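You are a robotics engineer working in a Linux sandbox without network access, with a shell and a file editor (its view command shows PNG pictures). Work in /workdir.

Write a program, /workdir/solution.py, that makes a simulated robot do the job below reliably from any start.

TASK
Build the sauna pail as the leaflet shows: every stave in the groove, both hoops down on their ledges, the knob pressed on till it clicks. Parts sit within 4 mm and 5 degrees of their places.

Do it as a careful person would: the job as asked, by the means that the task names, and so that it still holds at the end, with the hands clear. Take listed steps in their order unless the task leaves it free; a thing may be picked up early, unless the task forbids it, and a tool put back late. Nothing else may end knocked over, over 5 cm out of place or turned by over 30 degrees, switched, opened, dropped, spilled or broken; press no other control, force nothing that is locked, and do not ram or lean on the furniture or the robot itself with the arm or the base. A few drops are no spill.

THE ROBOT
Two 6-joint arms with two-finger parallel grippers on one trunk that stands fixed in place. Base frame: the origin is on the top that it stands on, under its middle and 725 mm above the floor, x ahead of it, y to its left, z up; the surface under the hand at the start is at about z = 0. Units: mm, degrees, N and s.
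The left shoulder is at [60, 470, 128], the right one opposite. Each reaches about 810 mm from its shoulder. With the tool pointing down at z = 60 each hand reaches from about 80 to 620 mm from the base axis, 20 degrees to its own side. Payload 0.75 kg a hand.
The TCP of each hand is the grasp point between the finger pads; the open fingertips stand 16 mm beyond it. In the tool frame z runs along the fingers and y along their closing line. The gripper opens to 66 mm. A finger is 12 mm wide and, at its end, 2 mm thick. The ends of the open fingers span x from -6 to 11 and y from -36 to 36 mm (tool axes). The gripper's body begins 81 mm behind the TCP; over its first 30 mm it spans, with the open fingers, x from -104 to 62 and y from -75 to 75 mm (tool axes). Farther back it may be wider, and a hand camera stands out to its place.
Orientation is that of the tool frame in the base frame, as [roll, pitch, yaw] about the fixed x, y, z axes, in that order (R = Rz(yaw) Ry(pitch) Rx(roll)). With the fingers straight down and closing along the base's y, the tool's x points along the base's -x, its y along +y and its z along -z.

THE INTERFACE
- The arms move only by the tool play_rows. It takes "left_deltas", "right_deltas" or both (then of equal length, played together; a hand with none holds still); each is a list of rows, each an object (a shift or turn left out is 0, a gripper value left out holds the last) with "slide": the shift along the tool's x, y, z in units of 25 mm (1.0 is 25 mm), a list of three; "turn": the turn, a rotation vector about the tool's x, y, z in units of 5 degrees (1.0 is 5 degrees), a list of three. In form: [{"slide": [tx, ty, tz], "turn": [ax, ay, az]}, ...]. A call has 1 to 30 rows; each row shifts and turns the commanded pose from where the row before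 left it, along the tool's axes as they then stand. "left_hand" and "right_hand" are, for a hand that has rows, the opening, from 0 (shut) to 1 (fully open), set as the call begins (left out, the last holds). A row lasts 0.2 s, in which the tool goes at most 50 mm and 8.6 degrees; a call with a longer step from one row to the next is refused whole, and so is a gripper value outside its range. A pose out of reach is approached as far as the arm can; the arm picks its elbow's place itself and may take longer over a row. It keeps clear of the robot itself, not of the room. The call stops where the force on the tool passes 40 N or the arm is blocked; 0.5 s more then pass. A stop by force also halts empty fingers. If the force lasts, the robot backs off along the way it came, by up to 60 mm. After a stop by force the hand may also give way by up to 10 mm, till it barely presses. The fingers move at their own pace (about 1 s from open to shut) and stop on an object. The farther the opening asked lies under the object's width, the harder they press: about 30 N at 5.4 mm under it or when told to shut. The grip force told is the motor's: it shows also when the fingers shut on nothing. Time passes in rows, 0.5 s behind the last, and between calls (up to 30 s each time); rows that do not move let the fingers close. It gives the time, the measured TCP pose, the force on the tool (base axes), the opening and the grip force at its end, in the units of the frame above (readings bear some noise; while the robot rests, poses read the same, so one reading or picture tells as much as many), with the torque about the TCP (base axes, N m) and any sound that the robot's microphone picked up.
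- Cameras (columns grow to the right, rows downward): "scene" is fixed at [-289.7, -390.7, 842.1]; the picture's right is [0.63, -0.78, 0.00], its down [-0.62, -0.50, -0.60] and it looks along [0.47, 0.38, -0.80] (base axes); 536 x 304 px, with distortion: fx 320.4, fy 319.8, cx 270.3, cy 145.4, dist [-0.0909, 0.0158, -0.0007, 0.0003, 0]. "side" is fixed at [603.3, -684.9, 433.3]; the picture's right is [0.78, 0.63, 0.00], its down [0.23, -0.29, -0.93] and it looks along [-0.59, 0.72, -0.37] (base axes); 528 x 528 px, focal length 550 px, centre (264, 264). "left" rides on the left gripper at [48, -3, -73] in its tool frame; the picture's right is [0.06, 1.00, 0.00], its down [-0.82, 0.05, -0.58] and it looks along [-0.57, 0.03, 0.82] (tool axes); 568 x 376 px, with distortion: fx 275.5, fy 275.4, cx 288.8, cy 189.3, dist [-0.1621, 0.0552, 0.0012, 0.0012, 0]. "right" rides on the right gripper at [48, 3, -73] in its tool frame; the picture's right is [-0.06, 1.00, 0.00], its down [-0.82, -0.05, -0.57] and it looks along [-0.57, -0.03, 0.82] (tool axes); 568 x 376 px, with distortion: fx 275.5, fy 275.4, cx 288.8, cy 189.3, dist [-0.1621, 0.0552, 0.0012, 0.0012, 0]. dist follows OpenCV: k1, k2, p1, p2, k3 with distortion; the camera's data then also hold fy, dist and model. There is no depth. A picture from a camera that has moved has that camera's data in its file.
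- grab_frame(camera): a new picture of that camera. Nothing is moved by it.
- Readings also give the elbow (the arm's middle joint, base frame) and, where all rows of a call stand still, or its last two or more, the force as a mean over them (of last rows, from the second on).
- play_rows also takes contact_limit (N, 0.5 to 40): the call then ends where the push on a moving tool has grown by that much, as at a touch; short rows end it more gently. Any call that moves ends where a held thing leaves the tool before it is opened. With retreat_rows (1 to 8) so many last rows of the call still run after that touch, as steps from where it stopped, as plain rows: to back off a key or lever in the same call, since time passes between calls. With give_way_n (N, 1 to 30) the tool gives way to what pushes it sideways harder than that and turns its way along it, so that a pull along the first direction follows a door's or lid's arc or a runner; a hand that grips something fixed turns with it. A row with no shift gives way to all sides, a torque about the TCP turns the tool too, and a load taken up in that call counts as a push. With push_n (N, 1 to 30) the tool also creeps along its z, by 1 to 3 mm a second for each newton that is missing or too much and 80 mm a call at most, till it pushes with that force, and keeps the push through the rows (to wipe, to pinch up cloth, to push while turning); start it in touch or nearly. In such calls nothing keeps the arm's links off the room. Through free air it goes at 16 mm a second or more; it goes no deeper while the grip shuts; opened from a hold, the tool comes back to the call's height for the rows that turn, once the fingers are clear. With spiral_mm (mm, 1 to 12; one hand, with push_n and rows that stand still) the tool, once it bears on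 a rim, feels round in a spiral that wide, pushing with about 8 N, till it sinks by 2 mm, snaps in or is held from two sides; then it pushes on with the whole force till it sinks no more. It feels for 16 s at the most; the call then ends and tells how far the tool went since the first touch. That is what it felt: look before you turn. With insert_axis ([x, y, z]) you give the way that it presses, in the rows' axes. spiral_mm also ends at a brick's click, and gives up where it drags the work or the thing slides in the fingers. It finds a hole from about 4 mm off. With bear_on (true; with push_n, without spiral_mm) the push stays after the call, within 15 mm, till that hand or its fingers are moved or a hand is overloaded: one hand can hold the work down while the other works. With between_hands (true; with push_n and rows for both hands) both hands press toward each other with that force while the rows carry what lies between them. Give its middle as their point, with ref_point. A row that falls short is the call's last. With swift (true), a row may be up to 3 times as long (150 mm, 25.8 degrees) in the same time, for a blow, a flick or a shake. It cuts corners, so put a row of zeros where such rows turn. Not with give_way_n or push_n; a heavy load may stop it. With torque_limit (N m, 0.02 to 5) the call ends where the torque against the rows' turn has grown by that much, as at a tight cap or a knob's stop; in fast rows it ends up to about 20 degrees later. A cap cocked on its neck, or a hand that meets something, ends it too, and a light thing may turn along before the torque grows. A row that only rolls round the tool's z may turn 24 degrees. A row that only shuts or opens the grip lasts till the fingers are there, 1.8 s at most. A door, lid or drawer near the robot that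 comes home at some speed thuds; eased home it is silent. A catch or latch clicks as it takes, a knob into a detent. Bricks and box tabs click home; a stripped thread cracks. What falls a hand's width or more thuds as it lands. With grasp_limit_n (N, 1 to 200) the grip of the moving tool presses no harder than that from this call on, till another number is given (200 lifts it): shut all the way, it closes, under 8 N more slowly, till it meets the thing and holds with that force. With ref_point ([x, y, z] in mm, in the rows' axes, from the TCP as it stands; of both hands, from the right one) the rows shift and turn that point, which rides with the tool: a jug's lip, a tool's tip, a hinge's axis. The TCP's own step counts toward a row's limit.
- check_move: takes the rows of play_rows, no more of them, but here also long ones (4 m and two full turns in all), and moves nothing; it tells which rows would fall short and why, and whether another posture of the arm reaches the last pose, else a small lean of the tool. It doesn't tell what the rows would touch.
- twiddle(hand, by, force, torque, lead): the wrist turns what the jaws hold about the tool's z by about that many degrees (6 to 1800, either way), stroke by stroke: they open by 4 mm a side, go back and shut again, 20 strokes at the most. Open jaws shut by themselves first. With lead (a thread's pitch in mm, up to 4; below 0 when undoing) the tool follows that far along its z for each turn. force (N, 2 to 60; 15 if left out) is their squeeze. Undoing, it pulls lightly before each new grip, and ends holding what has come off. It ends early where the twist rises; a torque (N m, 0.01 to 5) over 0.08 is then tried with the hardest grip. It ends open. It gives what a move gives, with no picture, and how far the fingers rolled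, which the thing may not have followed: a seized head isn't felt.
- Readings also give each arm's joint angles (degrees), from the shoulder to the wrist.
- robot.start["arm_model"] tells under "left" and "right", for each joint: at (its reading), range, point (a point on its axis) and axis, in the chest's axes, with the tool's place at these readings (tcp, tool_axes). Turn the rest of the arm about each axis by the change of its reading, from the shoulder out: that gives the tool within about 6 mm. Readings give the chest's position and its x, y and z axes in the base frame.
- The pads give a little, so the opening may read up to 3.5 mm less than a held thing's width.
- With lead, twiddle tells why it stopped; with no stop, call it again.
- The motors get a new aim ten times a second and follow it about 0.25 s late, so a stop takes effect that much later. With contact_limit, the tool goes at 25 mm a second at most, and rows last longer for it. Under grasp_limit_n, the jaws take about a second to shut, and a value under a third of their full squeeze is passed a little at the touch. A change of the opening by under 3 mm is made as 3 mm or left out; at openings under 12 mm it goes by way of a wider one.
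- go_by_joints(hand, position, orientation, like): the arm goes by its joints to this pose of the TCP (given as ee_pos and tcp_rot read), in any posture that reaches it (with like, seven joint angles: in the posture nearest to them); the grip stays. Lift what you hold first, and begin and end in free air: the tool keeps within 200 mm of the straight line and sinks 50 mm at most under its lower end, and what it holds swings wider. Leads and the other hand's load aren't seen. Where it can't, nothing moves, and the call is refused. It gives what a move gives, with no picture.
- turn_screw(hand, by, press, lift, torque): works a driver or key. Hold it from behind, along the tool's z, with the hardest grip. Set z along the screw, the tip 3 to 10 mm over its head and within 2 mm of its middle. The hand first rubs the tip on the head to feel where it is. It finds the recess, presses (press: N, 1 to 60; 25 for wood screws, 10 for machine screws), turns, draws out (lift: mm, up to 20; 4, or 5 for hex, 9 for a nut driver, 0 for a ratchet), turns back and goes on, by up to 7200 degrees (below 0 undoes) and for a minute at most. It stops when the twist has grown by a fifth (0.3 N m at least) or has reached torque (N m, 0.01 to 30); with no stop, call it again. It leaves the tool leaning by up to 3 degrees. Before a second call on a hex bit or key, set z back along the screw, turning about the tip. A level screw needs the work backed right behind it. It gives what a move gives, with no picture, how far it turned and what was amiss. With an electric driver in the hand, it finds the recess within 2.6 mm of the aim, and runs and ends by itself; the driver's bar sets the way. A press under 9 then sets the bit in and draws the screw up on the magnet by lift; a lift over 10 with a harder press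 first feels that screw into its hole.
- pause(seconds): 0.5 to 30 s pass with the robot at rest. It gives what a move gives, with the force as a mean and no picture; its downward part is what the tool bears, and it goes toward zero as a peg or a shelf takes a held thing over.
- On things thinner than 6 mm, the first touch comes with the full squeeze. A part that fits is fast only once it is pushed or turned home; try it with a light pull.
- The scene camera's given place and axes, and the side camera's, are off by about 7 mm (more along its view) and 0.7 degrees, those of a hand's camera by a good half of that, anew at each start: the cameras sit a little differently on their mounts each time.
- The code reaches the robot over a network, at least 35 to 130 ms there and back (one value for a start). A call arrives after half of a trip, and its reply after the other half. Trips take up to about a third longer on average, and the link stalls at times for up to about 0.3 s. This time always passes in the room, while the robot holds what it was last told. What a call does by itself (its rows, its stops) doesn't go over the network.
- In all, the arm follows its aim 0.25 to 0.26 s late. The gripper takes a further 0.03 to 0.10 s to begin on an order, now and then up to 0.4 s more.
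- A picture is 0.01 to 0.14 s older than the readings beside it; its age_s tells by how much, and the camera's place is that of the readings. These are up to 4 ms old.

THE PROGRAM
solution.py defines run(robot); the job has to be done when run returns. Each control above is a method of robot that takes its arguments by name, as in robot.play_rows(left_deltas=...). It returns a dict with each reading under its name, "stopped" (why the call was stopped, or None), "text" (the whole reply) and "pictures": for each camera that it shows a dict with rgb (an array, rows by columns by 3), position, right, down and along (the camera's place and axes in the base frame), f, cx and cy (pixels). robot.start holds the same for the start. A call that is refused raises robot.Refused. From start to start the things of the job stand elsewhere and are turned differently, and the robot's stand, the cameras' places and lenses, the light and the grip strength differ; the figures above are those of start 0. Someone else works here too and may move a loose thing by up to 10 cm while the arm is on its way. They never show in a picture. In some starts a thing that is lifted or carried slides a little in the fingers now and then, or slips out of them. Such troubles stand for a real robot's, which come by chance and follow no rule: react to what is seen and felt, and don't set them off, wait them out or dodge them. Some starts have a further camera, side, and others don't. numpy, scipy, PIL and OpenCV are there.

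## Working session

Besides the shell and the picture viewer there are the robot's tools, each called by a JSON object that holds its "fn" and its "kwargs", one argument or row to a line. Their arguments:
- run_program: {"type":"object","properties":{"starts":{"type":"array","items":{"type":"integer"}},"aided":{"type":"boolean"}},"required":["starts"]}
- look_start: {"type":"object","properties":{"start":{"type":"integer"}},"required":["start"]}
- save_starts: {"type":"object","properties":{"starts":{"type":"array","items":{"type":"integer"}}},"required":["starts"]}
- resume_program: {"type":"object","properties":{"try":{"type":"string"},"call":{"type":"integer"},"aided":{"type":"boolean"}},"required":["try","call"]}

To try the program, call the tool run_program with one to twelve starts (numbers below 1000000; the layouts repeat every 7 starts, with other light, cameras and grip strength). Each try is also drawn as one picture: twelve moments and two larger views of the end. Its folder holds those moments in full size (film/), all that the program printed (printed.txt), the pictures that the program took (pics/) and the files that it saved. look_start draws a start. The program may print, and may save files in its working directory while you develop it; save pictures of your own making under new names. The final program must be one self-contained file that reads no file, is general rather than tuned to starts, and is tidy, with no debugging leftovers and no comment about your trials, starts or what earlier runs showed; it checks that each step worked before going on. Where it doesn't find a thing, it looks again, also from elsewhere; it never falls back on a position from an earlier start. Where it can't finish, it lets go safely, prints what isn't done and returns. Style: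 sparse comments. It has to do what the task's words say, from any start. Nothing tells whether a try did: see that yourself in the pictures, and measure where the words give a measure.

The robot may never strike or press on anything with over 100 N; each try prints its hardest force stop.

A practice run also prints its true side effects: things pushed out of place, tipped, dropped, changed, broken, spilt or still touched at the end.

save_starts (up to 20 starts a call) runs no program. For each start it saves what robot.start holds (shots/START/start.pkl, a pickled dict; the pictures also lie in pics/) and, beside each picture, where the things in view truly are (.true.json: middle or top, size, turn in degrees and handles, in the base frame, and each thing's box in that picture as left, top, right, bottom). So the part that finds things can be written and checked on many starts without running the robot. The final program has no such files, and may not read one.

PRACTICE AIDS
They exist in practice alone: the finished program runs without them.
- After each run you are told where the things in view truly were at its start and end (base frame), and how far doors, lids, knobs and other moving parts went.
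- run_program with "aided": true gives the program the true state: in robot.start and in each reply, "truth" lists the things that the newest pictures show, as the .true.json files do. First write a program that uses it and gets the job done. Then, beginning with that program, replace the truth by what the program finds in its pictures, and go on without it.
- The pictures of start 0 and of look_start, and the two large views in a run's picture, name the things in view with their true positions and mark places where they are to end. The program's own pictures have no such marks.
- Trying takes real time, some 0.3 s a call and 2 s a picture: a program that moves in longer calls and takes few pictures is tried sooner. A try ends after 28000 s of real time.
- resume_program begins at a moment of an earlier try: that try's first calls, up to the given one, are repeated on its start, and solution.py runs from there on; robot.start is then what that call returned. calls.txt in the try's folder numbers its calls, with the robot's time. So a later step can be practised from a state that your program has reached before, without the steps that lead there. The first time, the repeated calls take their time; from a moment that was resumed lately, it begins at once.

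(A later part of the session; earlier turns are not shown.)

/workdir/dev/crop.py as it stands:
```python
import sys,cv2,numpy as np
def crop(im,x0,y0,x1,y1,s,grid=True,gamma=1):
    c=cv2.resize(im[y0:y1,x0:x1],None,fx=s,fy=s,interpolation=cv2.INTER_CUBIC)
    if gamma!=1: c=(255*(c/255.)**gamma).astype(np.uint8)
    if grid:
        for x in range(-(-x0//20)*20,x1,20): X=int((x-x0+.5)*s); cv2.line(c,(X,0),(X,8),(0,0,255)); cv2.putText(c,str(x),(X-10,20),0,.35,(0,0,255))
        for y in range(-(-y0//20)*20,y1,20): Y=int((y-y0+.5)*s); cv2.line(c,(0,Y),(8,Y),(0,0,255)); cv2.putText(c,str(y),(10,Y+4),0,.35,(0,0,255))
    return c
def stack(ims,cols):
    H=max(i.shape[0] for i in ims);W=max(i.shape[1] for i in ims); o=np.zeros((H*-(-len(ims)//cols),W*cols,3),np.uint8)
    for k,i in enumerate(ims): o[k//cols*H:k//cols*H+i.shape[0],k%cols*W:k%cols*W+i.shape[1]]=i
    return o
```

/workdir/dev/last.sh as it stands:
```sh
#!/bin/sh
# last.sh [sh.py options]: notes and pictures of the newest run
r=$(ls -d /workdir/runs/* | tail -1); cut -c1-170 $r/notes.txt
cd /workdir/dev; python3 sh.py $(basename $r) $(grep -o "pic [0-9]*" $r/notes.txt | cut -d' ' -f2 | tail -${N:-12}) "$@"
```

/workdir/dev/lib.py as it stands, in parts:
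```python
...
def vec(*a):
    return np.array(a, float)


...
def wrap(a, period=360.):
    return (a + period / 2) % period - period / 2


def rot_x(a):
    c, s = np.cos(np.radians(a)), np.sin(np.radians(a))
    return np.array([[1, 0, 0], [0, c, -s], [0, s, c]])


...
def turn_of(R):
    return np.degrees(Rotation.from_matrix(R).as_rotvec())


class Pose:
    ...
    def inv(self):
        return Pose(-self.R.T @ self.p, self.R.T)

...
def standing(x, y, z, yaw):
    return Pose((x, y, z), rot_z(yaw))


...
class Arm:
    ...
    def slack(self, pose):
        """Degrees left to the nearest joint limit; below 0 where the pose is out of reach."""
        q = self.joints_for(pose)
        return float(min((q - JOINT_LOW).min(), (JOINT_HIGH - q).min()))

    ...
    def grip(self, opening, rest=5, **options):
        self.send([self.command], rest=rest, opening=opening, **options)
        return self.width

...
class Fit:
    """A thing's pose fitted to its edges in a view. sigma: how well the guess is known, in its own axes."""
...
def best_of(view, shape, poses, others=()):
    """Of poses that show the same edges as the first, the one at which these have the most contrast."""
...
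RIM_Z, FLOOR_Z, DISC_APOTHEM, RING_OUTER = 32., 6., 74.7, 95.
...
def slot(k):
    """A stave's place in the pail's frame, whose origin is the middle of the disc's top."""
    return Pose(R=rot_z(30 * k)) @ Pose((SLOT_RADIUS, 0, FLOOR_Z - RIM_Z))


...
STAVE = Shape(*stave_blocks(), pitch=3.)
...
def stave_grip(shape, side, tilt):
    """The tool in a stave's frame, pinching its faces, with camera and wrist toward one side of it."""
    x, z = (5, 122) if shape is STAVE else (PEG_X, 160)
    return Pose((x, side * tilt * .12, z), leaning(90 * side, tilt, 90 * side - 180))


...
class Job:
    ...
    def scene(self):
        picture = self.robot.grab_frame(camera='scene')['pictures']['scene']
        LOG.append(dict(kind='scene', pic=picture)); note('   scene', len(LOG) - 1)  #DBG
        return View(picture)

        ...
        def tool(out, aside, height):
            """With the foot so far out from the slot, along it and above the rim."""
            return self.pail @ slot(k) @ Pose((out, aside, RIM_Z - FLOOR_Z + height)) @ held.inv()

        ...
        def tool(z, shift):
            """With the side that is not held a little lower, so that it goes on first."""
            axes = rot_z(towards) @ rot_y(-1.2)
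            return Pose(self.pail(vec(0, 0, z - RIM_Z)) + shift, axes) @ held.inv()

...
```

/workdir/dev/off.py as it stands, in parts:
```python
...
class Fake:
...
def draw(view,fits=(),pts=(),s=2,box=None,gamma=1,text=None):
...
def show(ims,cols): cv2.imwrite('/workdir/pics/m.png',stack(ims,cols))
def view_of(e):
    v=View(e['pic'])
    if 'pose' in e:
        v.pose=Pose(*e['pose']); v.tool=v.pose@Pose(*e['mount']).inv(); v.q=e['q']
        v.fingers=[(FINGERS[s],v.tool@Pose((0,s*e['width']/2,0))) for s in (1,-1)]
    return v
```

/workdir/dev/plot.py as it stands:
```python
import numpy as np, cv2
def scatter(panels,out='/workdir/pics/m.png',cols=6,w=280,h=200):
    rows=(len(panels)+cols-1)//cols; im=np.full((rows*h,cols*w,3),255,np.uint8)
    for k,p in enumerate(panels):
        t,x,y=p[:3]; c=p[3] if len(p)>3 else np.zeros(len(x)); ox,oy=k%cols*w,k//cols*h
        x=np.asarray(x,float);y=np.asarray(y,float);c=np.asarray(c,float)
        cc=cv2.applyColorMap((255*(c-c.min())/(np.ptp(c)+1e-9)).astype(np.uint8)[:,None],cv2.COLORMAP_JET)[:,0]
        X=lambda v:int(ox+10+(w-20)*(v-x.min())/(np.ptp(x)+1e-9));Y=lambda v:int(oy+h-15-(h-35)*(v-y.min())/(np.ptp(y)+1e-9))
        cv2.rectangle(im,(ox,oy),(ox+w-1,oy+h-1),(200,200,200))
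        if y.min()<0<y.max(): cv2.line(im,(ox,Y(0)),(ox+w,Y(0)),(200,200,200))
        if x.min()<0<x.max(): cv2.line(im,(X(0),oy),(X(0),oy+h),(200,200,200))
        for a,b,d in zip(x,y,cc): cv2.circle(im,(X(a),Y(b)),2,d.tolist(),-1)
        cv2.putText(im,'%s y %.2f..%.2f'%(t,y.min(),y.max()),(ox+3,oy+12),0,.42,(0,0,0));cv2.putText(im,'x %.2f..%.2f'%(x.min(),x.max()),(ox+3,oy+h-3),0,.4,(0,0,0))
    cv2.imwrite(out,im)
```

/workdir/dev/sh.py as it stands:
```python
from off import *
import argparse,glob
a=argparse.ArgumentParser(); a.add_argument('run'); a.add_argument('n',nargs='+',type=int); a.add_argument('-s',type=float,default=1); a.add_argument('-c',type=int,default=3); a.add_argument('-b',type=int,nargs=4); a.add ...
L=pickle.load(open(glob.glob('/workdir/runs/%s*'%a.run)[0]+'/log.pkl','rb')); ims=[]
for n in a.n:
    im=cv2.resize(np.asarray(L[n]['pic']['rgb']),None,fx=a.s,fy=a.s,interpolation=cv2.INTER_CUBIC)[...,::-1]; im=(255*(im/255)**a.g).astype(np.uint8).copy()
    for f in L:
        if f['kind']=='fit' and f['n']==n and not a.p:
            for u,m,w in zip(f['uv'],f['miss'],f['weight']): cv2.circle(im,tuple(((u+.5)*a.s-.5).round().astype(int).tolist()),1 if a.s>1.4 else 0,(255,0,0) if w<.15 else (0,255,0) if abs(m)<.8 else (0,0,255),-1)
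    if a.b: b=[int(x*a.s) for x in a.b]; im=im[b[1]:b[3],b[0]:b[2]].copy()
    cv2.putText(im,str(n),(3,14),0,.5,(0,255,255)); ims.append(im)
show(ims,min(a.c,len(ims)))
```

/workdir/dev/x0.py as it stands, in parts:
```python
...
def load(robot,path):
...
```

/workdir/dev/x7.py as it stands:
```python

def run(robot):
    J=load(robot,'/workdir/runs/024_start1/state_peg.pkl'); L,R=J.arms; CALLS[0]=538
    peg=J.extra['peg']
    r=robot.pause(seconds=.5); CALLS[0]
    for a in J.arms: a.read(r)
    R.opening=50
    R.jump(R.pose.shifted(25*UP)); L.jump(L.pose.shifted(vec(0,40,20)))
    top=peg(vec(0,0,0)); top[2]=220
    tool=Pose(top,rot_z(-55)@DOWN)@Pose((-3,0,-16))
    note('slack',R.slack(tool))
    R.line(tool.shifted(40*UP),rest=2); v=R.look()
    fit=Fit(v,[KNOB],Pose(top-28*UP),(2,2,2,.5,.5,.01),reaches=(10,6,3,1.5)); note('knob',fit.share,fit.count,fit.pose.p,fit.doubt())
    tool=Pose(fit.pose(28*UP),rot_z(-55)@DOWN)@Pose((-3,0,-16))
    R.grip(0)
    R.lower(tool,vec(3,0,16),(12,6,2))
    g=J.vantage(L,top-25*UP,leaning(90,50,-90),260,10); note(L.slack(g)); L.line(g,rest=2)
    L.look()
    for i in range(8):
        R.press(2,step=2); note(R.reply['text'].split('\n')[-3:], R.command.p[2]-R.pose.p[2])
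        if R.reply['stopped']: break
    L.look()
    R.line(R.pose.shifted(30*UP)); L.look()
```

{"fn": "resume_program", "kwargs": {
  "try": "024_start1",
  "call": 538,
  "aided": true
}}

```text
start 1: the program ran to its end; ended at 842 s after 22 calls; force stops 1, the hardest at 44 N; side effects: none; picture: runs/025_start1/film.png
truly, at the start (base frame, mm): pail bottom middle [207.0, -26.0, 16.0], turned -95.0 degrees; handle stave middle [319.0, 233.0, 111.0], turned -106.0 degrees; stave middle [306.0, 185.0, 76.0], turned -106.0 degrees; stave middle [292.0, 137.0, 76.0], turned -106.0 degrees; stave middle [261.0, 249.0, 76.0], turned -106.0 degrees; stave middle [248.0, 201.0, 76.0], turned -106.0 degrees; stave middle [234.0, 153.0, 76.0], turned -106.0 degrees; stave middle [323.0, -232.0, 76.0], turned -93.0 degrees; stave middle [321.0, -282.0, 76.0], turned -93.0 degrees; stave middle [319.0, -332.0, 76.0], turned -93.0 degrees; stave middle [263.0, -229.0, 76.0], turned -93.0 degrees; stave middle [261.0, -279.0, 76.0], turned -93.0 degrees; stave middle [259.0, -329.0, 76.0], turned -93.0 degrees; copper hoop middle [73.0, 193.0, 9.0], turned -90.0 degrees; black hoop middle [71.0, -279.0, 9.0], turned -100.0 degrees; grip knob middle [67.0, -137.0, 14.0], turned -73.0 degrees
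truly, at the end (base frame, mm): pail bottom middle [244.0, -37.0, 16.0], turned -74.0 degrees; handle stave middle [323.0, -13.0, 105.0], turned 17.0 degrees; stave middle [163.0, -17.0, 70.0], turned 166.0 degrees; stave middle [263.0, 43.0, 70.0], turned 76.0 degrees; stave middle [184.0, 20.0, 70.0], turned 136.0 degrees; stave middle [220.0, 42.0, 70.0], turned 106.0 degrees; stave middle [301.0, 23.0, 70.0], turned 47.0 degrees; stave middle [224.0, -118.0, 70.0], turned -104.0 degrees; stave middle [303.0, -95.0, 70.0], turned -44.0 degrees; stave middle [322.0, -57.0, 70.0], turned -14.0 degrees; stave middle [166.0, -60.0, 70.0], turned -164.0 degrees; stave middle [186.0, -98.0, 70.0], turned -133.0 degrees; stave middle [266.0, -117.0, 70.0], turned -74.0 degrees; copper hoop middle [243.0, -37.0, 73.0], turned -4.0 degrees; black hoop middle [243.0, -27.0, 123.0], turned 170.0 degrees; grip knob middle [410.0, 317.0, 14.0], turned 12.0 degrees
```

```bash
cd /workdir; N=6 dev/last.sh -c 2 -s 1; cat runs/025_start1/printed.txt | head; tail -25 runs/025_start1/calls.txt
```

```text
slack -14.80
   !! path beyond limits [59.17 18.4  11.2  -9.23 75.63  9.82] [ 64.01  45.71  60.01   4.15 123.13 121.  ]
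   pic 8 right call 543
knob 0.14 9 [321.13  -0.83 191.41] [0.39 0.38 1.63]
   !! path beyond limits [ 59.04  44.35  11.2    4.   120.37 120.81] [ 59.06  47.76  11.2    4.15 121.72 120.87]
   !! right ['right hand out of reach, approached as far as the arm can: row 1 (row 1: the arm is stretched; short by 12.0 mm and 0.0 degrees)']
     inch [-0. -0. -6.] -> [ -7.09 -13.01  -2.63] [ 0.34 -0.36  0.09]
   !! right ['right hand out of reach, approached as far as the arm can: row 1 (row 1: the arm is stretched; short by 6.0 mm and 0.0 degrees)']
     inch [-0. -0. -4.] -> [ -6.7  -11.94  -0.12] [ 0.35 -0.36  0.09]
44.38
   pic 21 left call 549
     press 20.61 [317.96 -12.01 216.68] [14.3, 23.5, 8.0]
['chest position: [-0.1, 0.0, 128.0]', 'chest axes: [[1.0, 0.0, 0.0], [0.0, 1.0, 0.0], [0.0, 0.0, 1.0]]', 'stops so far: 1, the hardest at 44 N'] 21.11
     press 0.99 [317.87 -12.36 215.7 ] [15.2, 25.6, 10.2]
['chest position: [-0.1, 0.0, 128.0]', 'chest axes: [[1.0, 0.0, 0.0], [0.0, 1.0, 0.0], [0.0, 0.0, 1.0]]', 'stops so far: 1, the hardest at 44 N'] 20.10
     press 2.05 [318.35 -11.84 213.65] [16.2, 26.9, 10.2]
['chest position: [-0.1, 0.0, 128.0]', 'chest axes: [[1.0, 0.0, 0.0], [0.0, 1.0, 0.0], [0.0, 0.0, 1.0]]', 'stops so far: 1, the hardest at 44 N'] 20.14
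     press 0.49 [318.09 -12.32 213.16] [15.6, 27.7, 11.8]
['chest position: [-0.1, 0.0, 128.0]', 'chest axes: [[1.0, 0.0, 0.0], [0.0, 1.0, 0.0], [0.0, 0.0, 1.0]]', 'stops so far: 1, the hardest at 44 N'] 18.64
     press 0.21 [317.88 -12.64 212.94] [4.0, 8.5, 1.0]
['chest position: [-0.1, 0.0, 128.0]', 'chest axes: [[1.0, 0.0, 0.0], [0.0, 1.0, 0.0], [0.0, 0.0, 1.0]]', 'stops so far: 1, the hardest at 44 N'] 16.85
     press 2.68 [318.31 -12.66 210.26] [17.0, 29.0, 13.2]
['chest position: [-0.1, 0.0, 128.0]', 'chest axes: [[1.0, 0.0, 0.0], [0.0, 1.0, 0.0], [0.0, 0.0, 1.0]]', 'stops so far: 1, the hardest at 44 N'] 17.52
     press 0.49 [318.03 -13.19 209.77] [18.2, 29.1, 13.7]
['chest position: [-0.1, 0.0, 128.0]', 'chest axes: [[1.0, 0.0, 0.0], [0.0, 1.0, 0.0], [0.0, 0.0, 1.0]]', 'stops so far: 1, the hardest at 44 N'] 16.02
     press 1.00 [318.03 -13.25 208.77] [16.9, 29.2, 15.3]
['chest position: [-0.1, 0.0, 128.0]', 'chest axes: [[1.0, 0.0, 0.0], [0.0, 1.0, 0.0], [0.0, 0.0, 1.0]]', 'stops so far: 1, the hardest at 44 N'] 15.01
   pic 39 left call 558
   !! path beyond limits [ 59.07  45.31  11.2    3.83 115.54 120.1 ] [ 59.07  48.05  19.22   3.85 120.81 120.13]
   pic 43 left call 560
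536 811.5 s play_rows
537 813.4 s play_rows
538 813.5 s grab_frame
539 814.5 s pause
540 815.4 s go_by_joints
541 816.3 s go_by_joints
542 821.4 s play_rows
543 821.5 s grab_frame
544 823.9 s play_rows
545 826.0 s play_rows
546 826.8 s play_rows
547 827.5 s play_rows
548 832.9 s play_rows
549 832.9 s grab_frame
550 833.9 s play_rows
551 834.9 s play_rows
552 835.8 s play_rows
553 836.8 s play_rows
554 837.7 s play_rows
555 838.7 s play_rows
556 839.6 s play_rows
557 840.6 s play_rows
558 840.6 s grab_frame
559 842.0 s play_rows
560 842.0 s grab_frame
```

View /workdir/pics/m.png

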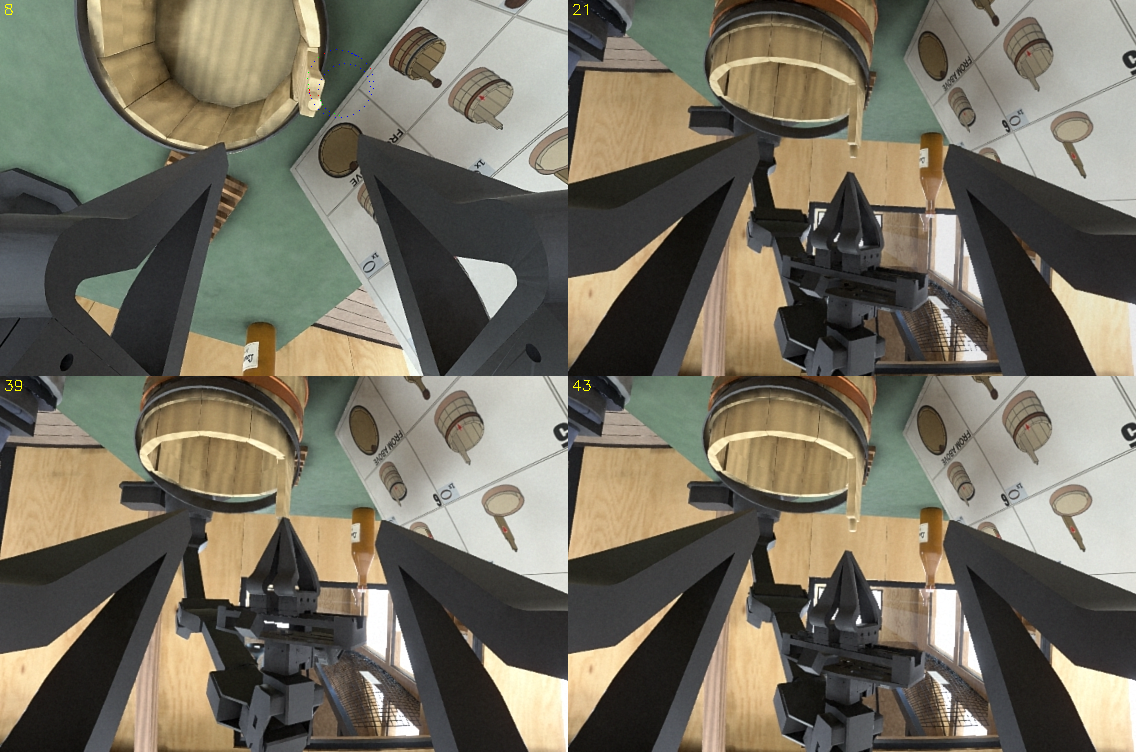

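```bash
cd /workdir; ls runs/025_start1/film; python3 - <<'E'
import pickle
L=pickle.load(open('/workdir/runs/025_start1/log.pkl','rb'))
for e in L[:12]:
    if e['kind']=='truth':
        print([(t['name'],t['centre']) for t in e['truth'] if t['name'] in('grip knob','pail bottom')])
    elif e['kind']=='move': print(e['h'],e['rep']['clock'],e['rep']['right_ee_pos'],e['rep']['right_tcp_rot'],e['rep']['left_ee_pos'],e['cmd'][0])
    else: print(e['kind'])
E
```

```text
00_689s.png
01_689s.png
02_732s.png
03_732s.png
04_732s.png
05_773s.png
06_773s.png
07_815s.png
08_815s.png
09_815s.png
10_842s.png
11_842s.png
[('pail bottom', [244.0, -37.0, 16.0]), ('grip knob', [410.0, 317.0, 14.0])]
[('pail bottom', [244.0, -37.0, 16.0]), ('grip knob', [410.0, 317.0, 14.0])]
right 815.4 [317.3, -3.8, 275.1] [173.2, 27.0, -125.6] [302.4, 71.6, 267.4] [318.0123099   -2.928925   283.41507386]
[('pail bottom', [244.0, -37.0, 16.0]), ('grip knob', [410.0, 317.0, 14.0])]
left 816.3 [317.3, -3.8, 275.4] [173.2, 26.9, -125.6] [303.7, 106.3, 274.1] [303.48672265 112.24247335 287.50397583]
[('pail bottom', [244.0, -37.0, 16.0]), ('grip knob', [410.0, 317.0, 14.0])]
right 821.4 [309.7, -29.3, 270.6] [179.9, -4.0, 120.3] [303.7, 107.9, 273.9] [307.82134973 -32.72841093 288.27844881]
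[('pail bottom', [244.0, -37.0, 16.0]), ('grip knob', [410.0, 317.0, 14.0])]
pic
fit
[('pail bottom', [244.0, -37.0, 16.0]), ('grip knob', [410.0, 317.0, 14.0])]
right 823.9 [309.4, -30.5, 278.9] [178.9, -4.5, 120.4] [303.8, 108.3, 273.9] [307.82134973 -32.72841093 288.27844881]
```

View /workdir/runs/025_start1/film.png

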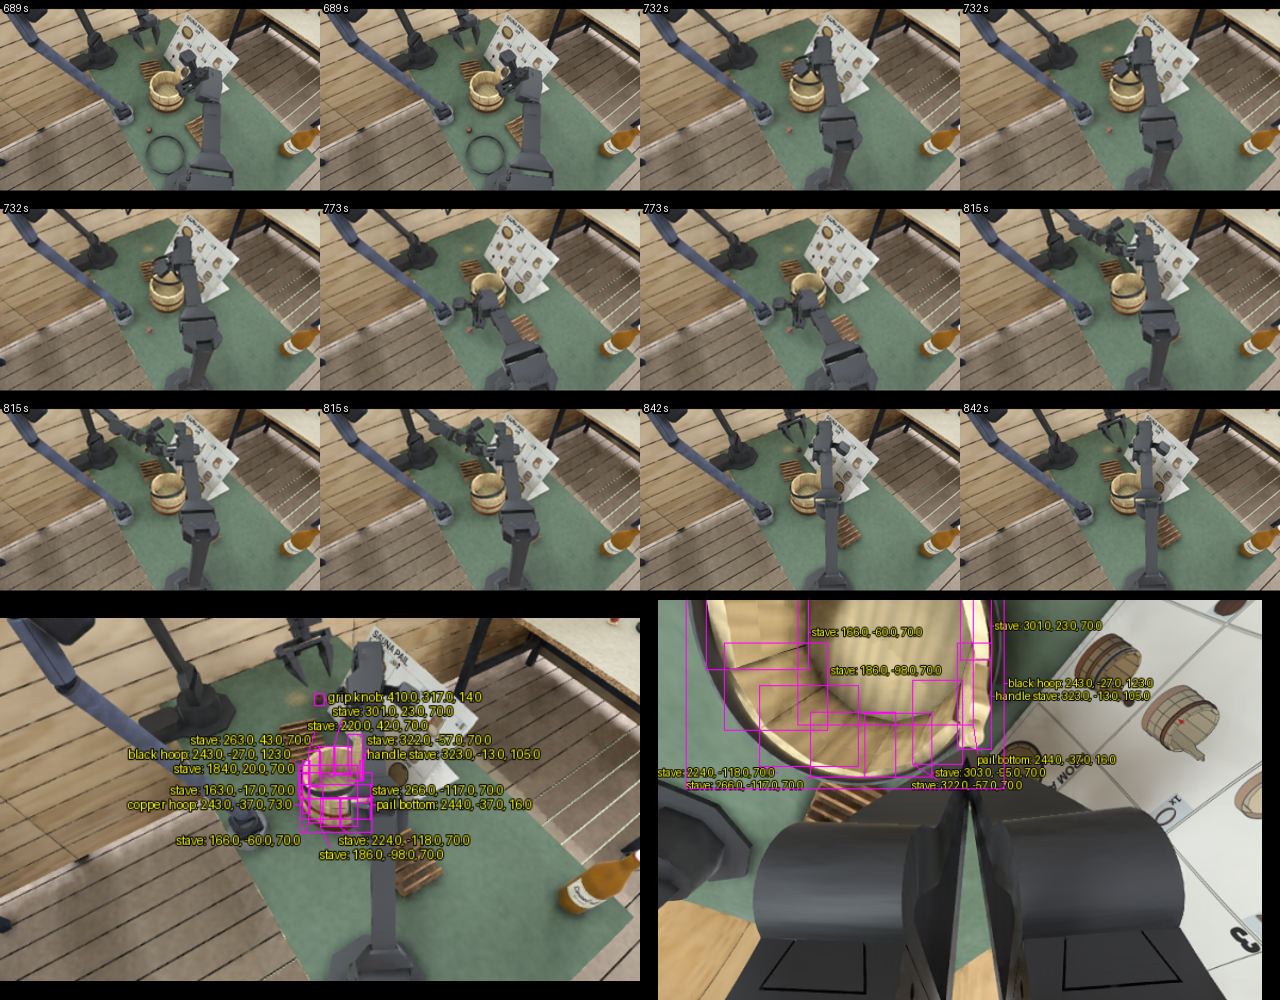

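```bash
cd /workdir; diff <(head -538 runs/024_start1/calls.txt) <(head -538 runs/025_start1/calls.txt) | head -20; head -5 runs/025_start1/calls.txt; ls runs/025_start1/pics | head; ls runs/025_start1/pics | wc -l
```

```text
1 1.0 s go_by_joints
2 4.4 s play_rows
3 5.3 s go_by_joints
4 7.0 s play_rows
5 7.1 s grab_frame
594_left.json
594_left.png
600_right.json
600_right.png
606_left.json
606_left.png
615_left.json
615_left.png
617_left.json
617_left.png
10
```

```bash
cd /workdir; ls runs/024_start1/film; python3 - <<'E'
import cv2,numpy as np,glob
a=sorted(glob.glob('runs/024_start1/film/*')); b=sorted(glob.glob('runs/025_start1/film/*'))
print(cv2.imread(a[0]).shape)
def c(f):
    im=cv2.imread(f); h,w=im.shape[:2]; im=im[int(h*.15):int(h*.75),int(w*.38):int(w*.7)]; im=cv2.resize(im,(300,320),interpolation=cv2.INTER_CUBIC); cv2.putText(im,f[5:8]+f[-9:-4],(3,14),0,.5,(0,255,255)); return im
def pick(l):
    seen={}
    for f in l: seen.setdefault(f[-8:],f)
    return list(seen.values())
A=pick(a); B=pick(b); print(A,B)
n=max(len(A),len(B)); z=np.zeros((320,300,3),np.uint8)
cv2.imwrite('pics/m.png',np.vstack([np.hstack([c(f) for f in X]+[z]*(n-len(X))) for X in (A,B)]))
E
```

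```text
00_689s.png
01_689s.png
02_699s.png
03_699s.png
04_737s.png
05_737s.png
06_766s.png
07_766s.png
08_807s.png
09_807s.png
10_813s.png
11_813s.png
(400, 640, 3)
['runs/024_start1/film/00_689s.png', 'runs/024_start1/film/02_699s.png', 'runs/024_start1/film/04_737s.png', 'runs/024_start1/film/06_766s.png', 'runs/024_start1/film/08_807s.png', 'runs/024_start1/film/10_813s.png'] ['runs/025_start1/film/00_689s.png', 'runs/025_start1/film/02_732s.png', 'runs/025_start1/film/05_773s.png', 'runs/025_start1/film/07_815s.png', 'runs/025_start1/film/10_842s.png']
```

View /workdir/pics/m.png

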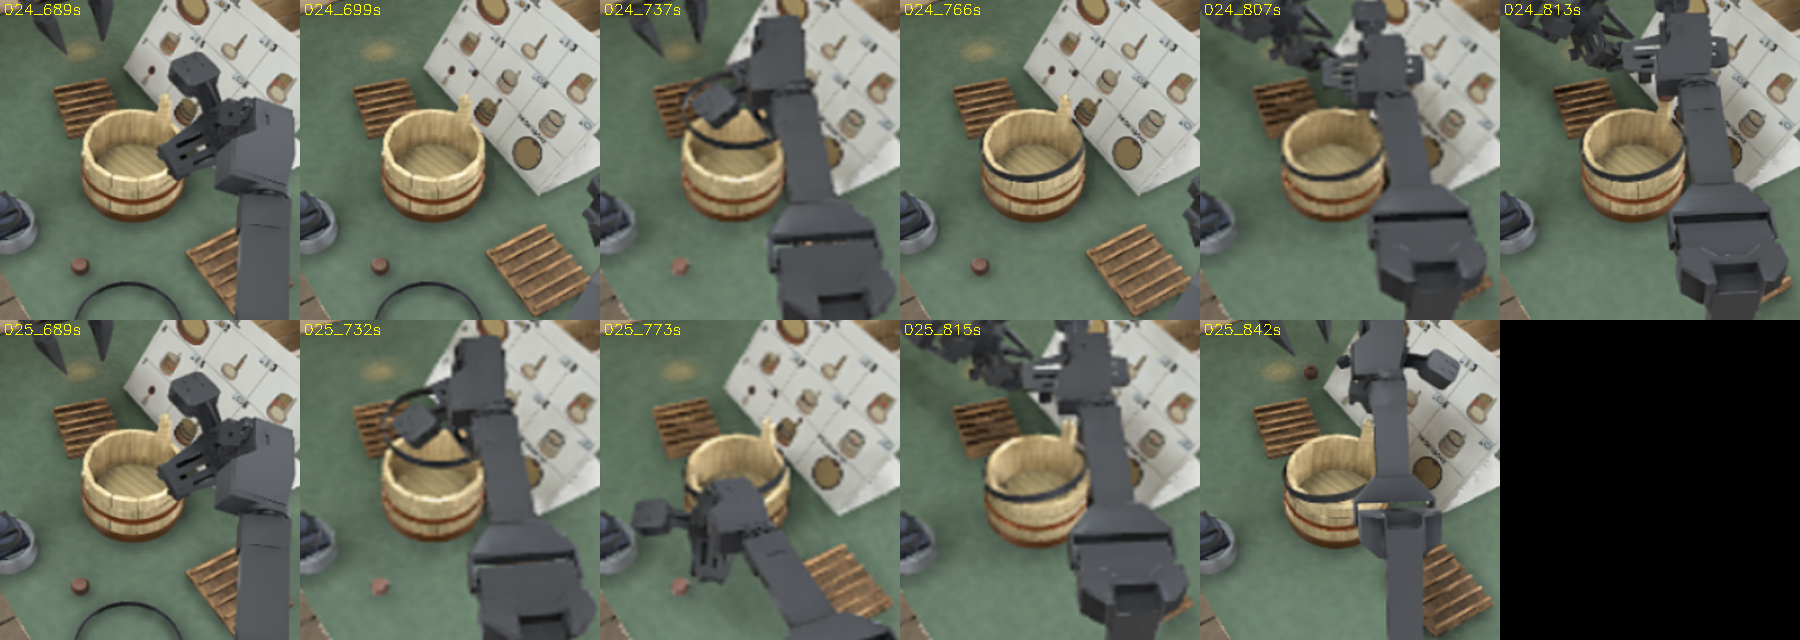

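```bash
cd /workdir; grep -v "pic \|saved" runs/018_start1/notes.txt | cut -c1-130 | awk '/== slot 6/{p=1} /== slot 7/{p=0} /== slot 8/{p=1} p' ; grep "== slot" runs/018_start1/notes.txt
```

```text
== slot 6 right side 1 tilt 12 slack 2.91 [ 261.59 -225.41   12.  ]
   rack stave 0.75 72 [-1.13  0.53 -0.34] [-0.12 -0.05 -0.04]
     inch [-0. -0. -5.] -> [-0.2  -0.31  0.16] [ 0.25 -0.17  0.64]
     inch [-0. -0. -5.] -> [ 0.02 -0.64  0.03] [ 0.2  -0.08  0.72]
   width 8.70
   in hand 0.80 99 [-0.37 -1.16  1.83] [-0.38  0.33  0.15] +- [0.13 0.28 0.36]
   in hand 0.82 103 [-0.01 -0.    0.04] [-0.14  0.   -0.22] +- [0.12 0.23 0.36]
   pail 1.00 13 [243.31 -24.68  32.59] [ 0.01 -0.11 16.56] +- [0.69 0.57 1.19]
   placed 5 1.00 23 [-0.25 -0.85 -1.47] [ 0.14 -0.4  -0.33]
   aside {-1: np.float64(-1.02980872366136)}
     inch [-0. -0. -4.] -> [1.18 1.95 2.22] [ 0.24 -0.12  0.02]
     inch [-0. -0. -3.] -> [1.55 3.88 3.14] [ 0.66 -0.2  -0.07]
     inch [-0.  -0.  -2.5] -> [ 0.52  1.22 -0.49] [ 0.4  -0.11  0.07]
   at rim [-0.35 -1.02  1.  ]
   in hand 0.80 98 [ 0.05 -0.13 -0.11] [ 0.03 -0.03 -0.16] +- [0.12 0.23 0.38]
   pail 1.00 20 [243.53 -24.79  32.12] [ 0.06 -0.16 16.53] +- [0.18 0.46 0.57]
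   at rim [-1.17  0.12  0.75]
     inch [-0. -0. -6.] -> [0.57 1.27 1.16] [ 0.57 -0.16  0.16]
   depth 3.35 [-0.39 -1.03 20.65]
     inch [-0.   -0.   -9.58] -> [-0.16  0.8   1.47] [ 0.75 -0.22  0.38]
     inch [ -0.    -0.   -11.05] -> [-0.31 -0.1   0.15] [ 0.74 -0.16  0.55]
   in hand 0.73 90 [ 0.09 -0.19 -0.22] [ 0.07 -0.07 -0.18] +- [0.13 0.24 0.37]
   seated [-0.68  0.52  1.3 ]
   pail 0.88 14 [243.77 -24.87  32.3 ] [-0.01 -0.02 16.23] +- [0.22 0.52 0.73]
   placed 6 0.75 85 [-0.45  1.48  0.24] [-0.06 -0.43  0.34]
== slot 8 right side 1 tilt 10 slack 14.62 [ 321.54 -227.92   12.  ]
   rack stave 0.80 91 [-1.35  1.15 -0.34] [ 0.02 -0.04 -0.21]
     inch [-0. -0. -5.] -> [ 0.06 -0.37  0.12] [-0.01 -0.2  -0.17]
     inch [-0. -0. -5.] -> [-0.13  0.33  0.22] [-0.01 -0.22 -0.14]
   width 8.70
   in hand 0.76 93 [ 0.31 -1.54  1.62] [-0.5  -0.05 -0.85] +- [0.14 0.33 0.37]
   in hand 0.89 110 [-0.05 -0.25 -0.08] [-0.    0.04 -0.03] +- [0.12 0.24 0.38]
   pail 1.00 4 [242.29 -25.19  31.98] [ 0.    0.   16.38] +- [3.   0.49 1.49]
   placed 7 1.00 16 [-0.26  0.95 -0.8 ] [-0.09 -0.38 -0.2 ]
   aside {-1: np.float64(1.0306368871711358)}
     inch [-0. -0. -4.] -> [0.15 0.79 1.07] [-0.06 -0.06  0.03]
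     inch [-0. -0. -3.] -> [1.53 3.66 3.64] [ 0.41 -0.36  0.08]
     inch [-0.  -0.  -2.5] -> [1.44 2.3  0.65] [ 0.36 -0.35  0.27]
   at rim [-2.08  1.9   2.13]
   in hand 0.80 98 [ 0.31 -0.12 -0.53] [ 0.3  -0.18 -0.06] +- [0.13 0.24 0.41]
   pail 1.00 11 [243.36 -24.68  31.87] [ 0.01 -0.   16.58] +- [0.85 0.35 1.46]
   at rim [-2.55  3.16  2.19]
     inch [-0. -0. -6.] -> [0.67 1.19 1.65] [ 0.31 -0.32  0.19]
     inch [-0. -0. -3.] -> [ 0.16 -0.14 -0.1 ] [ 0.1  -0.1   0.21]
   depth 5.93 [-0.67  1.58 18.04]
     inch [-0.   -0.   -8.27] -> [0.59 0.47 0.55] [ 0.54 -0.57  0.25]
     inch [-0.   -0.   -8.83] -> [0.34 0.76 0.81] [ 0.6  -0.55  0.43]
   in hand 0.78 98 [ 1.16 -0.26 -0.75] [ 0.3  -0.62 -0.2 ] +- [0.13 0.3  0.43]
   seated [-0.35  2.5   1.6 ]
   pail 1.00 10 [243.71 -24.86  31.85] [ 0.01  0.   16.57] +- [0.89 0.41 1.47]
   placed 8 0.84 95 [ 0.38  2.18 -1.15] [-0.35 -0.39 -0.14]
== slot 9 right side 1 tilt 10 slack 15.85 [ 257.4  -325.32   12.  ]
   rack stave 0.80 91 [-0.85  0.56 -0.44] [-0.24 -0.12  0.05]
     inch [-0. -0. -5.] -> [-0.02 -0.49  0.16] [ 0.11 -0.51  0.2 ]
     inch [-0. -0. -5.] -> [ 0.22 -0.05 -0.57] [ 0.14 -0.44  0.28]
   width 8.70
   in hand 0.78 96 [ 0.8  -0.08  1.77] [-0.23 -0.26 -0.42] +- [0.13 0.29 0.38]
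   in hand 0.87 109 [-0.1  -0.29 -0.38] [0.15 0.03 0.03] +- [0.12 0.24 0.37]
   pail 0.00 0 [242.2  -24.88  32.  ] [ 0.    0.   16.58] +- [3.  3.  1.5]
   placed 10 0.64 46 [ 1.34  0.22 -1.25] [-0.3  -0.09  0.35]
   placed 8 0.96 24 [ 0.33  2.14 -1.16] [-0.35 -0.47 -0.13]
   aside {1: np.float64(0.5594781736995524), -1: np.float64(2.492876970778558)}
     inch [-0. -0. -4.] -> [0.29 1.45 2.89] [ 0.22 -0.07  0.15]
     inch [-0. -0. -3.] -> [0.61 3.26 3.06] [ 0.52 -0.09  0.3 ]
     inch [-0.  -0.  -2.5] -> [1.38 2.52 0.15] [ 0.59 -0.18  0.42]
   at rim [-1.52  3.58  1.63]
   in hand 0.63 78 [-0.01  2.09  0.  ] [ 1.24 -0.   -0.56] +- [0.14 0.49 0.39]
   pail 1.00 7 [242.98 -24.62  31.93] [ 0.01 -0.   16.58] +- [1.62 0.23 1.48]
   at rim [-1.42  5.18  1.43]
     inch [-0. -0. -6.] -> [ 1.24  0.82 -0.94] [ 0.52 -0.08  0.43]
   depth 5.42 [ 0.1   2.92 18.55]
     inch [-0.   -0.   -8.53] -> [ 0.89 -0.76  0.65] [ 0.57 -0.14  0.45]
     inch [-0.   -0.   -9.18] -> [ 0.64 -0.41  2.7 ] [ 0.8  -0.28  0.52]
   in hand 0.62 76 [ 0.2  -1.75 -0.6 ] [-0.55 -0.07 -0.19] +- [0.14 0.53 0.45]
   seated [0.77 1.79 3.19]
   pail 1.00 8 [242.87 -24.95  31.96] [ 0.01  0.   16.58] +- [1.43 0.21 1.48]
   placed 9 0.79 59 [ 0.89  2.93 -0.62] [-0.22 -0.26 -0.14]
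== slot 0 left side 1 tilt 10 slack 5.22 [319.06 237.23  12.  ]
== slot 1 left side 1 tilt 12 slack 11.57 [234.71 156.7   12.  ]
== slot 2 left side 1 tilt 10 slack 6.89 [292.56 140.8   12.  ]
== slot 3 left side 1 tilt 6 slack 2.95 [247.96 204.91  12.  ]
== slot 4 left side -1 tilt 10 slack 3.73 [261.2  253.13  12.  ]
== slot 5 left side -1 tilt 34 slack 2.80 [305.81 189.02  12.  ]
== slot 6 right side 1 tilt 12 slack 2.91 [ 261.59 -225.41   12.  ]
== slot 7 right side 1 tilt 10 slack 9.71 [ 259.5  -275.36   12.  ]
== slot 11 right side -1 tilt 12 slack 20.60 [ 317.35 -327.84   12.  ]
== slot 10 right side -1 tilt 10 slack 18.22 [ 319.44 -277.88   12.  ]
== slot 8 right side 1 tilt 10 slack 14.62 [ 321.54 -227.92   12.  ]
== slot 9 right side 1 tilt 10 slack 15.85 [ 257.4  -325.32   12.  ]
```

```bash
cd /workdir/dev; dev=1; python3 build.py x0.py x7.py 2>/dev/null; cat > g4.py <<'E'
from off import *
import json,glob
for n in range(7):
    J=Job(Fake(n)); T=json.load(open(glob.glob('/workdir/shots/%d/pics/*scene.true.json'%n)[0])); T=T['things'] if isinstance(T,dict) else T
    p=[t for t in T if t['name']=='pail bottom'][0]; c=p.get('centre',p.get('middle')); yaw=wrap(p['yaw'],30)
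    for drag in (41,47):
      out=[]
      turn=min(15-yaw,24)
      pail=standing(c[0]+np.clip(255-c[0],0,drag),c[1]+turn/3,RIM_Z,yaw+turn)
      for arm,k in ((J.left,4),(J.left,5),(J.left,6),(J.right,5),(J.right,6),(J.right,7)):
        best=None
        for tilt in range(0,60,2):
            for side in (1,-1):
                g=stave_grip(STAVE,side,tilt); pl=pail@slot(k)
                s=min(arm.slack(pl@Pose(sh)@g) for sh in ((0,0,0),(6,0,50)))
                if s>.5 and best is None: best=(tilt*side)
        out.append('%s%d:%s'%(arm.name[0],k,best))
      print(n,drag,pail.p[:2],'yaw0 %.0f -> %.0f'%(yaw,yaw+turn),out)
E
python3 g4.py
```

```text
0 41 [227.    13.67] yaw0 13 -> 15 ['l4:0', 'l5:-16', 'l6:None', 'r5:None', 'r6:20', 'r7:2']
0 47 [233.    13.67] yaw0 13 -> 15 ['l4:0', 'l5:-14', 'l6:None', 'r5:None', 'r6:18', 'r7:0']
1 41 [248.   -19.33] yaw0 -5 -> 15 ['l4:0', 'l5:-10', 'l6:None', 'r5:None', 'r6:4', 'r7:0']
1 47 [254.   -19.33] yaw0 -5 -> 15 ['l4:0', 'l5:-6', 'l6:None', 'r5:None', 'r6:0', 'r7:0']
2 41 [255.   -44.67] yaw0 -4 -> 15 ['l4:0', 'l5:-10', 'l6:None', 'r5:None', 'r6:0', 'r7:0']
2 47 [255.   -44.67] yaw0 -4 -> 15 ['l4:0', 'l5:-10', 'l6:None', 'r5:None', 'r6:0', 'r7:0']
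3 41 [244. -31.] yaw0 -9 -> 15 ['l4:0', 'l5:-14', 'l6:None', 'r5:None', 'r6:4', 'r7:0']
3 47 [250. -31.] yaw0 -9 -> 15 ['l4:0', 'l5:-10', 'l6:None', 'r5:None', 'r6:2', 'r7:0']
4 41 [255. -48.] yaw0 0 -> 15 ['l4:0', 'l5:-10', 'l6:None', 'r5:None', 'r6:0', 'r7:0']
4 47 [255. -48.] yaw0 0 -> 15 ['l4:0', 'l5:-10', 'l6:None', 'r5:None', 'r6:0', 'r7:0']
5 41 [253.   -33.33] yaw0 4 -> 15 ['l4:0', 'l5:-10', 'l6:None', 'r5:None', 'r6:0', 'r7:0']
5 47 [255.   -33.33] yaw0 4 -> 15 ['l4:0', 'l5:-8', 'l6:None', 'r5:None', 'r6:0', 'r7:0']
6 41 [203.   -10.67] yaw0 2 -> 15 ['l4:-10', 'l5:-34', 'l6:None', 'r5:None', 'r6:32', 'r7:8']
6 47 [209.   -10.67] yaw0 2 -> 15 ['l4:-8', 'l5:-32', 'l6:None', 'r5:None', 'r6:28', 'r7:6']
```

```bash
cd /workdir; grep -v "saved" runs/018_start1/notes.txt | cut -c1-130 | awk '/== slot 5/{p=1} /== slot 6/{p=0} p' > /tmp/n; cat /tmp/n; cd dev; python3 sh.py 018 $(grep -o "pic [0-9]*" /tmp/n | cut -d' ' -f2 | head -6) -c 3 -s 1.2 -b 100 0 480 260
```

```text
== slot 5 left side -1 tilt 34 slack 2.80 [305.81 189.02  12.  ]
   pic 449 left call 191
   rack stave 0.52 43 [ 1.42 -2.01  1.64] [-0.01 -0.37 -0.35]
     inch [-0. -0. -5.] -> [-0.    0.22  0.27] [ 0.07 -0.06  0.36]
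     inch [-0. -0. -5.] -> [ 0.28 -0.46  0.3 ] [ 0.01 -0.1   0.31]
   width 9.00
   pic 464 left call 198
   in hand 0.44 42 [-0.28  6.12  0.33] [ 2.19  0.31 -0.71] +- [0.16 0.84 0.22]
   pic 471 left call 201
   in hand 0.52 47 [-0.35 -9.23 -2.49] [-4.34 -0.02  1.64] +- [0.2  1.33 0.75]
   pail 0.79 69 [242.21 -25.57  31.96] [ 0.23 -0.21 16.94] +- [0.28 0.84 0.63]
   placed 4 0.58 14 [ 0.15  0.12 -1.27] [ 0.27 -0.05  0.06]
   aside {-1: np.float64(0.7057652857994974)}
     inch [-0. -0. -4.] -> [ 0.15 -1.2   1.94] [-0.1  -0.02  0.22]
     inch [-0. -0. -3.] -> [ 0.84 -3.35  4.55] [-0.65  0.03  0.45]
     inch [-0.  -0.  -2.5] -> [ 1.59 -6.13  6.89] [-1.4   0.05  0.87]
   at rim [-2.44  6.27  8.41]
   pic 486 left call 207
   in hand 0.28 27 [0.64 6.07 0.5 ] [ 1.8  -0.21 -1.36] +- [0.35 1.48 0.45]
   pail 0.74 54 [242.61 -26.02  31.23] [ 0.35 -0.44 17.11] +- [0.5  1.11 0.86]
   at rim [-1.28  4.51  8.89]
     inch [-0. -0. -6.] -> [ 3.12 -8.64 12.75] [-2.47 -0.14  1.2 ]
     inch [-0. -0. -3.] -> [ 1.   -1.37  2.72] [-0.41 -0.18  0.13]
   depth -7.62 [-5.29  8.88 32.99]
   pic 498 left call 212
   in hand 0.54 47 [ 3.28 -5.73 -0.65] [-2.35 -1.71  0.45] +- [0.26 1.22 0.8 ]
   pail 0.86 68 [242.72 -25.77  31.64] [ 0.22 -0.14 17.08] +- [0.36 0.83 0.69]
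   placed 4 0.60 12 [ 0.28 -0.09 -1.93] [ 0.35  0.02 -0.01]
   aside {-1: np.float64(0.7057652857994974)}
     inch [-0. -0. -4.] -> [ 0.54 -0.31  0.27] [ 0.02 -0.25 -0.1 ]
     inch [-0. -0. -3.] -> [ 0.57 -1.03  1.46] [-0.1  -0.25  0.23]
     inch [-0.  -0.  -2.5] -> [ 0.27 -2.7   3.22] [-0.48  0.04  0.74]
   at rim [-0.37  3.26  4.73]
   pic 513 left call 218
   in hand 0.53 46 [-1.26 -2.63 -1.17] [-1.3  0.5  1. ] +- [0.23 1.28 0.61]
   pail 0.76 50 [242.85 -26.14  31.51] [ 0.32 -0.33 17.09] +- [0.58 1.19 0.93]
   at rim [0.7  1.96 4.99]
     inch [-0. -0. -6.] -> [ 0.89 -5.81  8.88] [-1.34  0.11  0.88]
     inch [-0. -0. -3.] -> [ 0.71 -1.41  2.55] [-0.41 -0.04  0.16]
   depth -3.75 [-2.48  6.99 28.3 ]
   pic 525 left call 223
   in hand 0.57 50 [-0.77 -1.81 -0.65] [-0.53  0.36  1.11] +- [0.21 1.34 0.54]
   pail 0.78 52 [242.08 -24.87  31.75] [ 0.25 -0.35 16.64] +- [0.41 0.92 0.78]
   placed 4 0.71 10 [ 0.21 -0.3  -1.95] [ 0.4  -0.15 -0.02]
   aside {-1: np.float64(0.7057652857994974)}
     inch [-0. -0. -4.] -> [-0.37  0.12  0.52] [ 0.01 -0.01 -0.19]
     inch [-0. -0. -3.] -> [ 0.25 -2.12  3.5 ] [-0.55  0.2   0.22]
     inch [-0.  -0.  -2.5] -> [ 1.18 -4.36  5.77] [-1.14  0.22  0.5 ]
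   at rim [-1.09  4.63  7.29]
   pic 540 left call 229
   in hand 0.53 47 [ 2.06 -1.2  -0.3 ] [ 0.47 -1.07  0.12] +- [0.22 0.96 0.26]
   pail 0.68 44 [243.11 -26.66  30.81] [ 0.74 -0.25 16.58] +- [0.55 1.27 1.  ]
   at rim [0.79 1.96 7.43]
     inch [-0. -0. -6.] -> [ 2.01  1.59 -3.51] [-0.14 -0.18  0.06]
   depth 8.01 [ 0.92 -2.63 16.48]
     inch [-0.   -0.   -7.51] -> [-0.34  2.64 -0.87] [-0.36 -0.15  0.32]
     inch [-0.   -0.   -6.64] -> [ 0.18 -0.35  4.91] [-0.89 -0.11  0.65]
   pic 550 left call 233
   in hand 0.75 59 [ 1.22 -2.81 -5.27] [-2.37 -0.51 -0.81] +- [0.2  1.12 0.29]
   seated [ 1.27 -2.74  0.9 ]
   pic 557 left call 236
   pail 0.77 53 [242.2  -24.88  31.82] [ 0.33 -0.26 16.58] +- [0.44 1.07 0.91]
   placed 5 0.93 41 [ 0.21 -0.32 -1.46] [ 0.14 -0.36 -0.49]
```

View /workdir/pics/m.png

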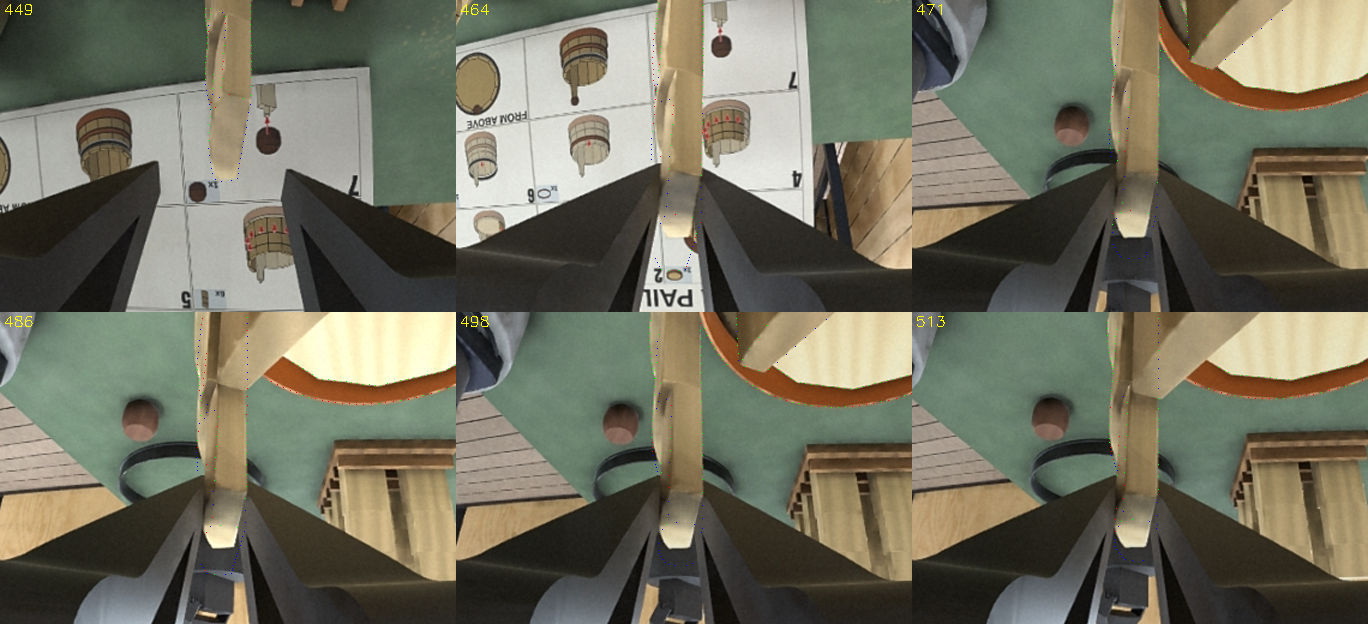

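```bash
cd /workdir; grep "in hand\|== slot" runs/018_start1/notes.txt | cut -c1-75 | awk '/== slot/{printf "\n%s %s:",$2,$3; next} {printf " %s",$3}'; echo; cd dev; cat > t9.py <<'E'
from off import *
L=pickle.load(open('/workdir/runs/018_start1/log.pkl','rb'))
print(set(e['kind'] for e in L))
for i in range(449,472):
    e=L[i]
    if e['kind']=='move': r=e['rep']; print(i,r['clock'],r['left_ee_pos'],r['left_width'],r['left_finger_force'])
ims=[]
for n in (464,471,525,550):
    v=view_of(L[n]); grip=stave_grip(STAVE,-1,34); held=grip.inv()
    poses=[v.tool@held@Pose((0,0,122))@Pose((0,y,z),rot_x(a))@Pose((0,0,-122)) for z in np.arange(4,-20,-1.) for y in np.arange(-6,6.1,1) for a in range(-6,7,2)]
    b=best_of(v,STAVE,[v.tool@held]+poses)
    f=Fit(v,[STAVE],b,(1,2,2,1,1,1),reaches=(4,2.5,1.5))
    d=(v.tool@held).inv()@f.pose; print(n,f.share,f.count,d(vec(0,0,122))-(0,0,122),turn_of(d.R))
    ims.append(draw(v,[f],s=2,box=(220,0,360,260)))
show(ims,4)
E
python3 t9.py
```

```text
slot 0: 0.71 0.72 0.66 0.58
slot 1: 0.83 0.82 0.66 0.57
slot 2: 0.82 0.75 0.70 0.63
slot 3: 0.77 0.75 0.79 0.73
slot 4: 0.69 0.82 0.45 0.44
slot 5: 0.44 0.52 0.28 0.54 0.53 0.57 0.53 0.75
slot 6: 0.80 0.82 0.80 0.73
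slot 7: 0.78 0.86 0.77 0.83 0.83 0.84 0.84 0.75
slot 11: 0.72 0.87 0.88 0.76
slot 10: 0.84 0.86 0.82 0.75
slot 8: 0.76 0.89 0.80 0.78
slot 9: 0.78 0.87 0.63 0.62
{'move', 'scene', 'fit', 'pic', 'truth'}
452 311.3 [300.0, 180.0, 149.8] 35.6 0.1
454 312.5 [299.9, 180.2, 144.3] 35.6 0.0
456 313.6 [300.0, 179.4, 139.2] 35.6 0.0
458 315.8 [299.6, 179.4, 138.7] 9.0 23.3
460 317.5 [299.8, 180.3, 158.1] 8.7 22.8
462 319.9 [302.2, 183.8, 279.5] 8.7 23.0
467 323.9 [156.4, 8.9, 270.8] 8.7 22.9
469 326.4 [151.9, 1.6, 172.1] 8.7 23.5
464 0.5402298850574713 47 [  0.02   1.02 -11.62] [ 3.22 -0.   -0.6 ]
471 0.7804878048780488 64 [ -0.16   2.3  -11.08] [-0.81 -0.3  -0.16]
525 0.8076923076923077 63 [ -0.22   2.18 -10.69] [-4.82 -1.35  0.66]
550 0.7 56 [ -0.16   2.94 -10.83] [-6.52 -1.47  0.98]
```

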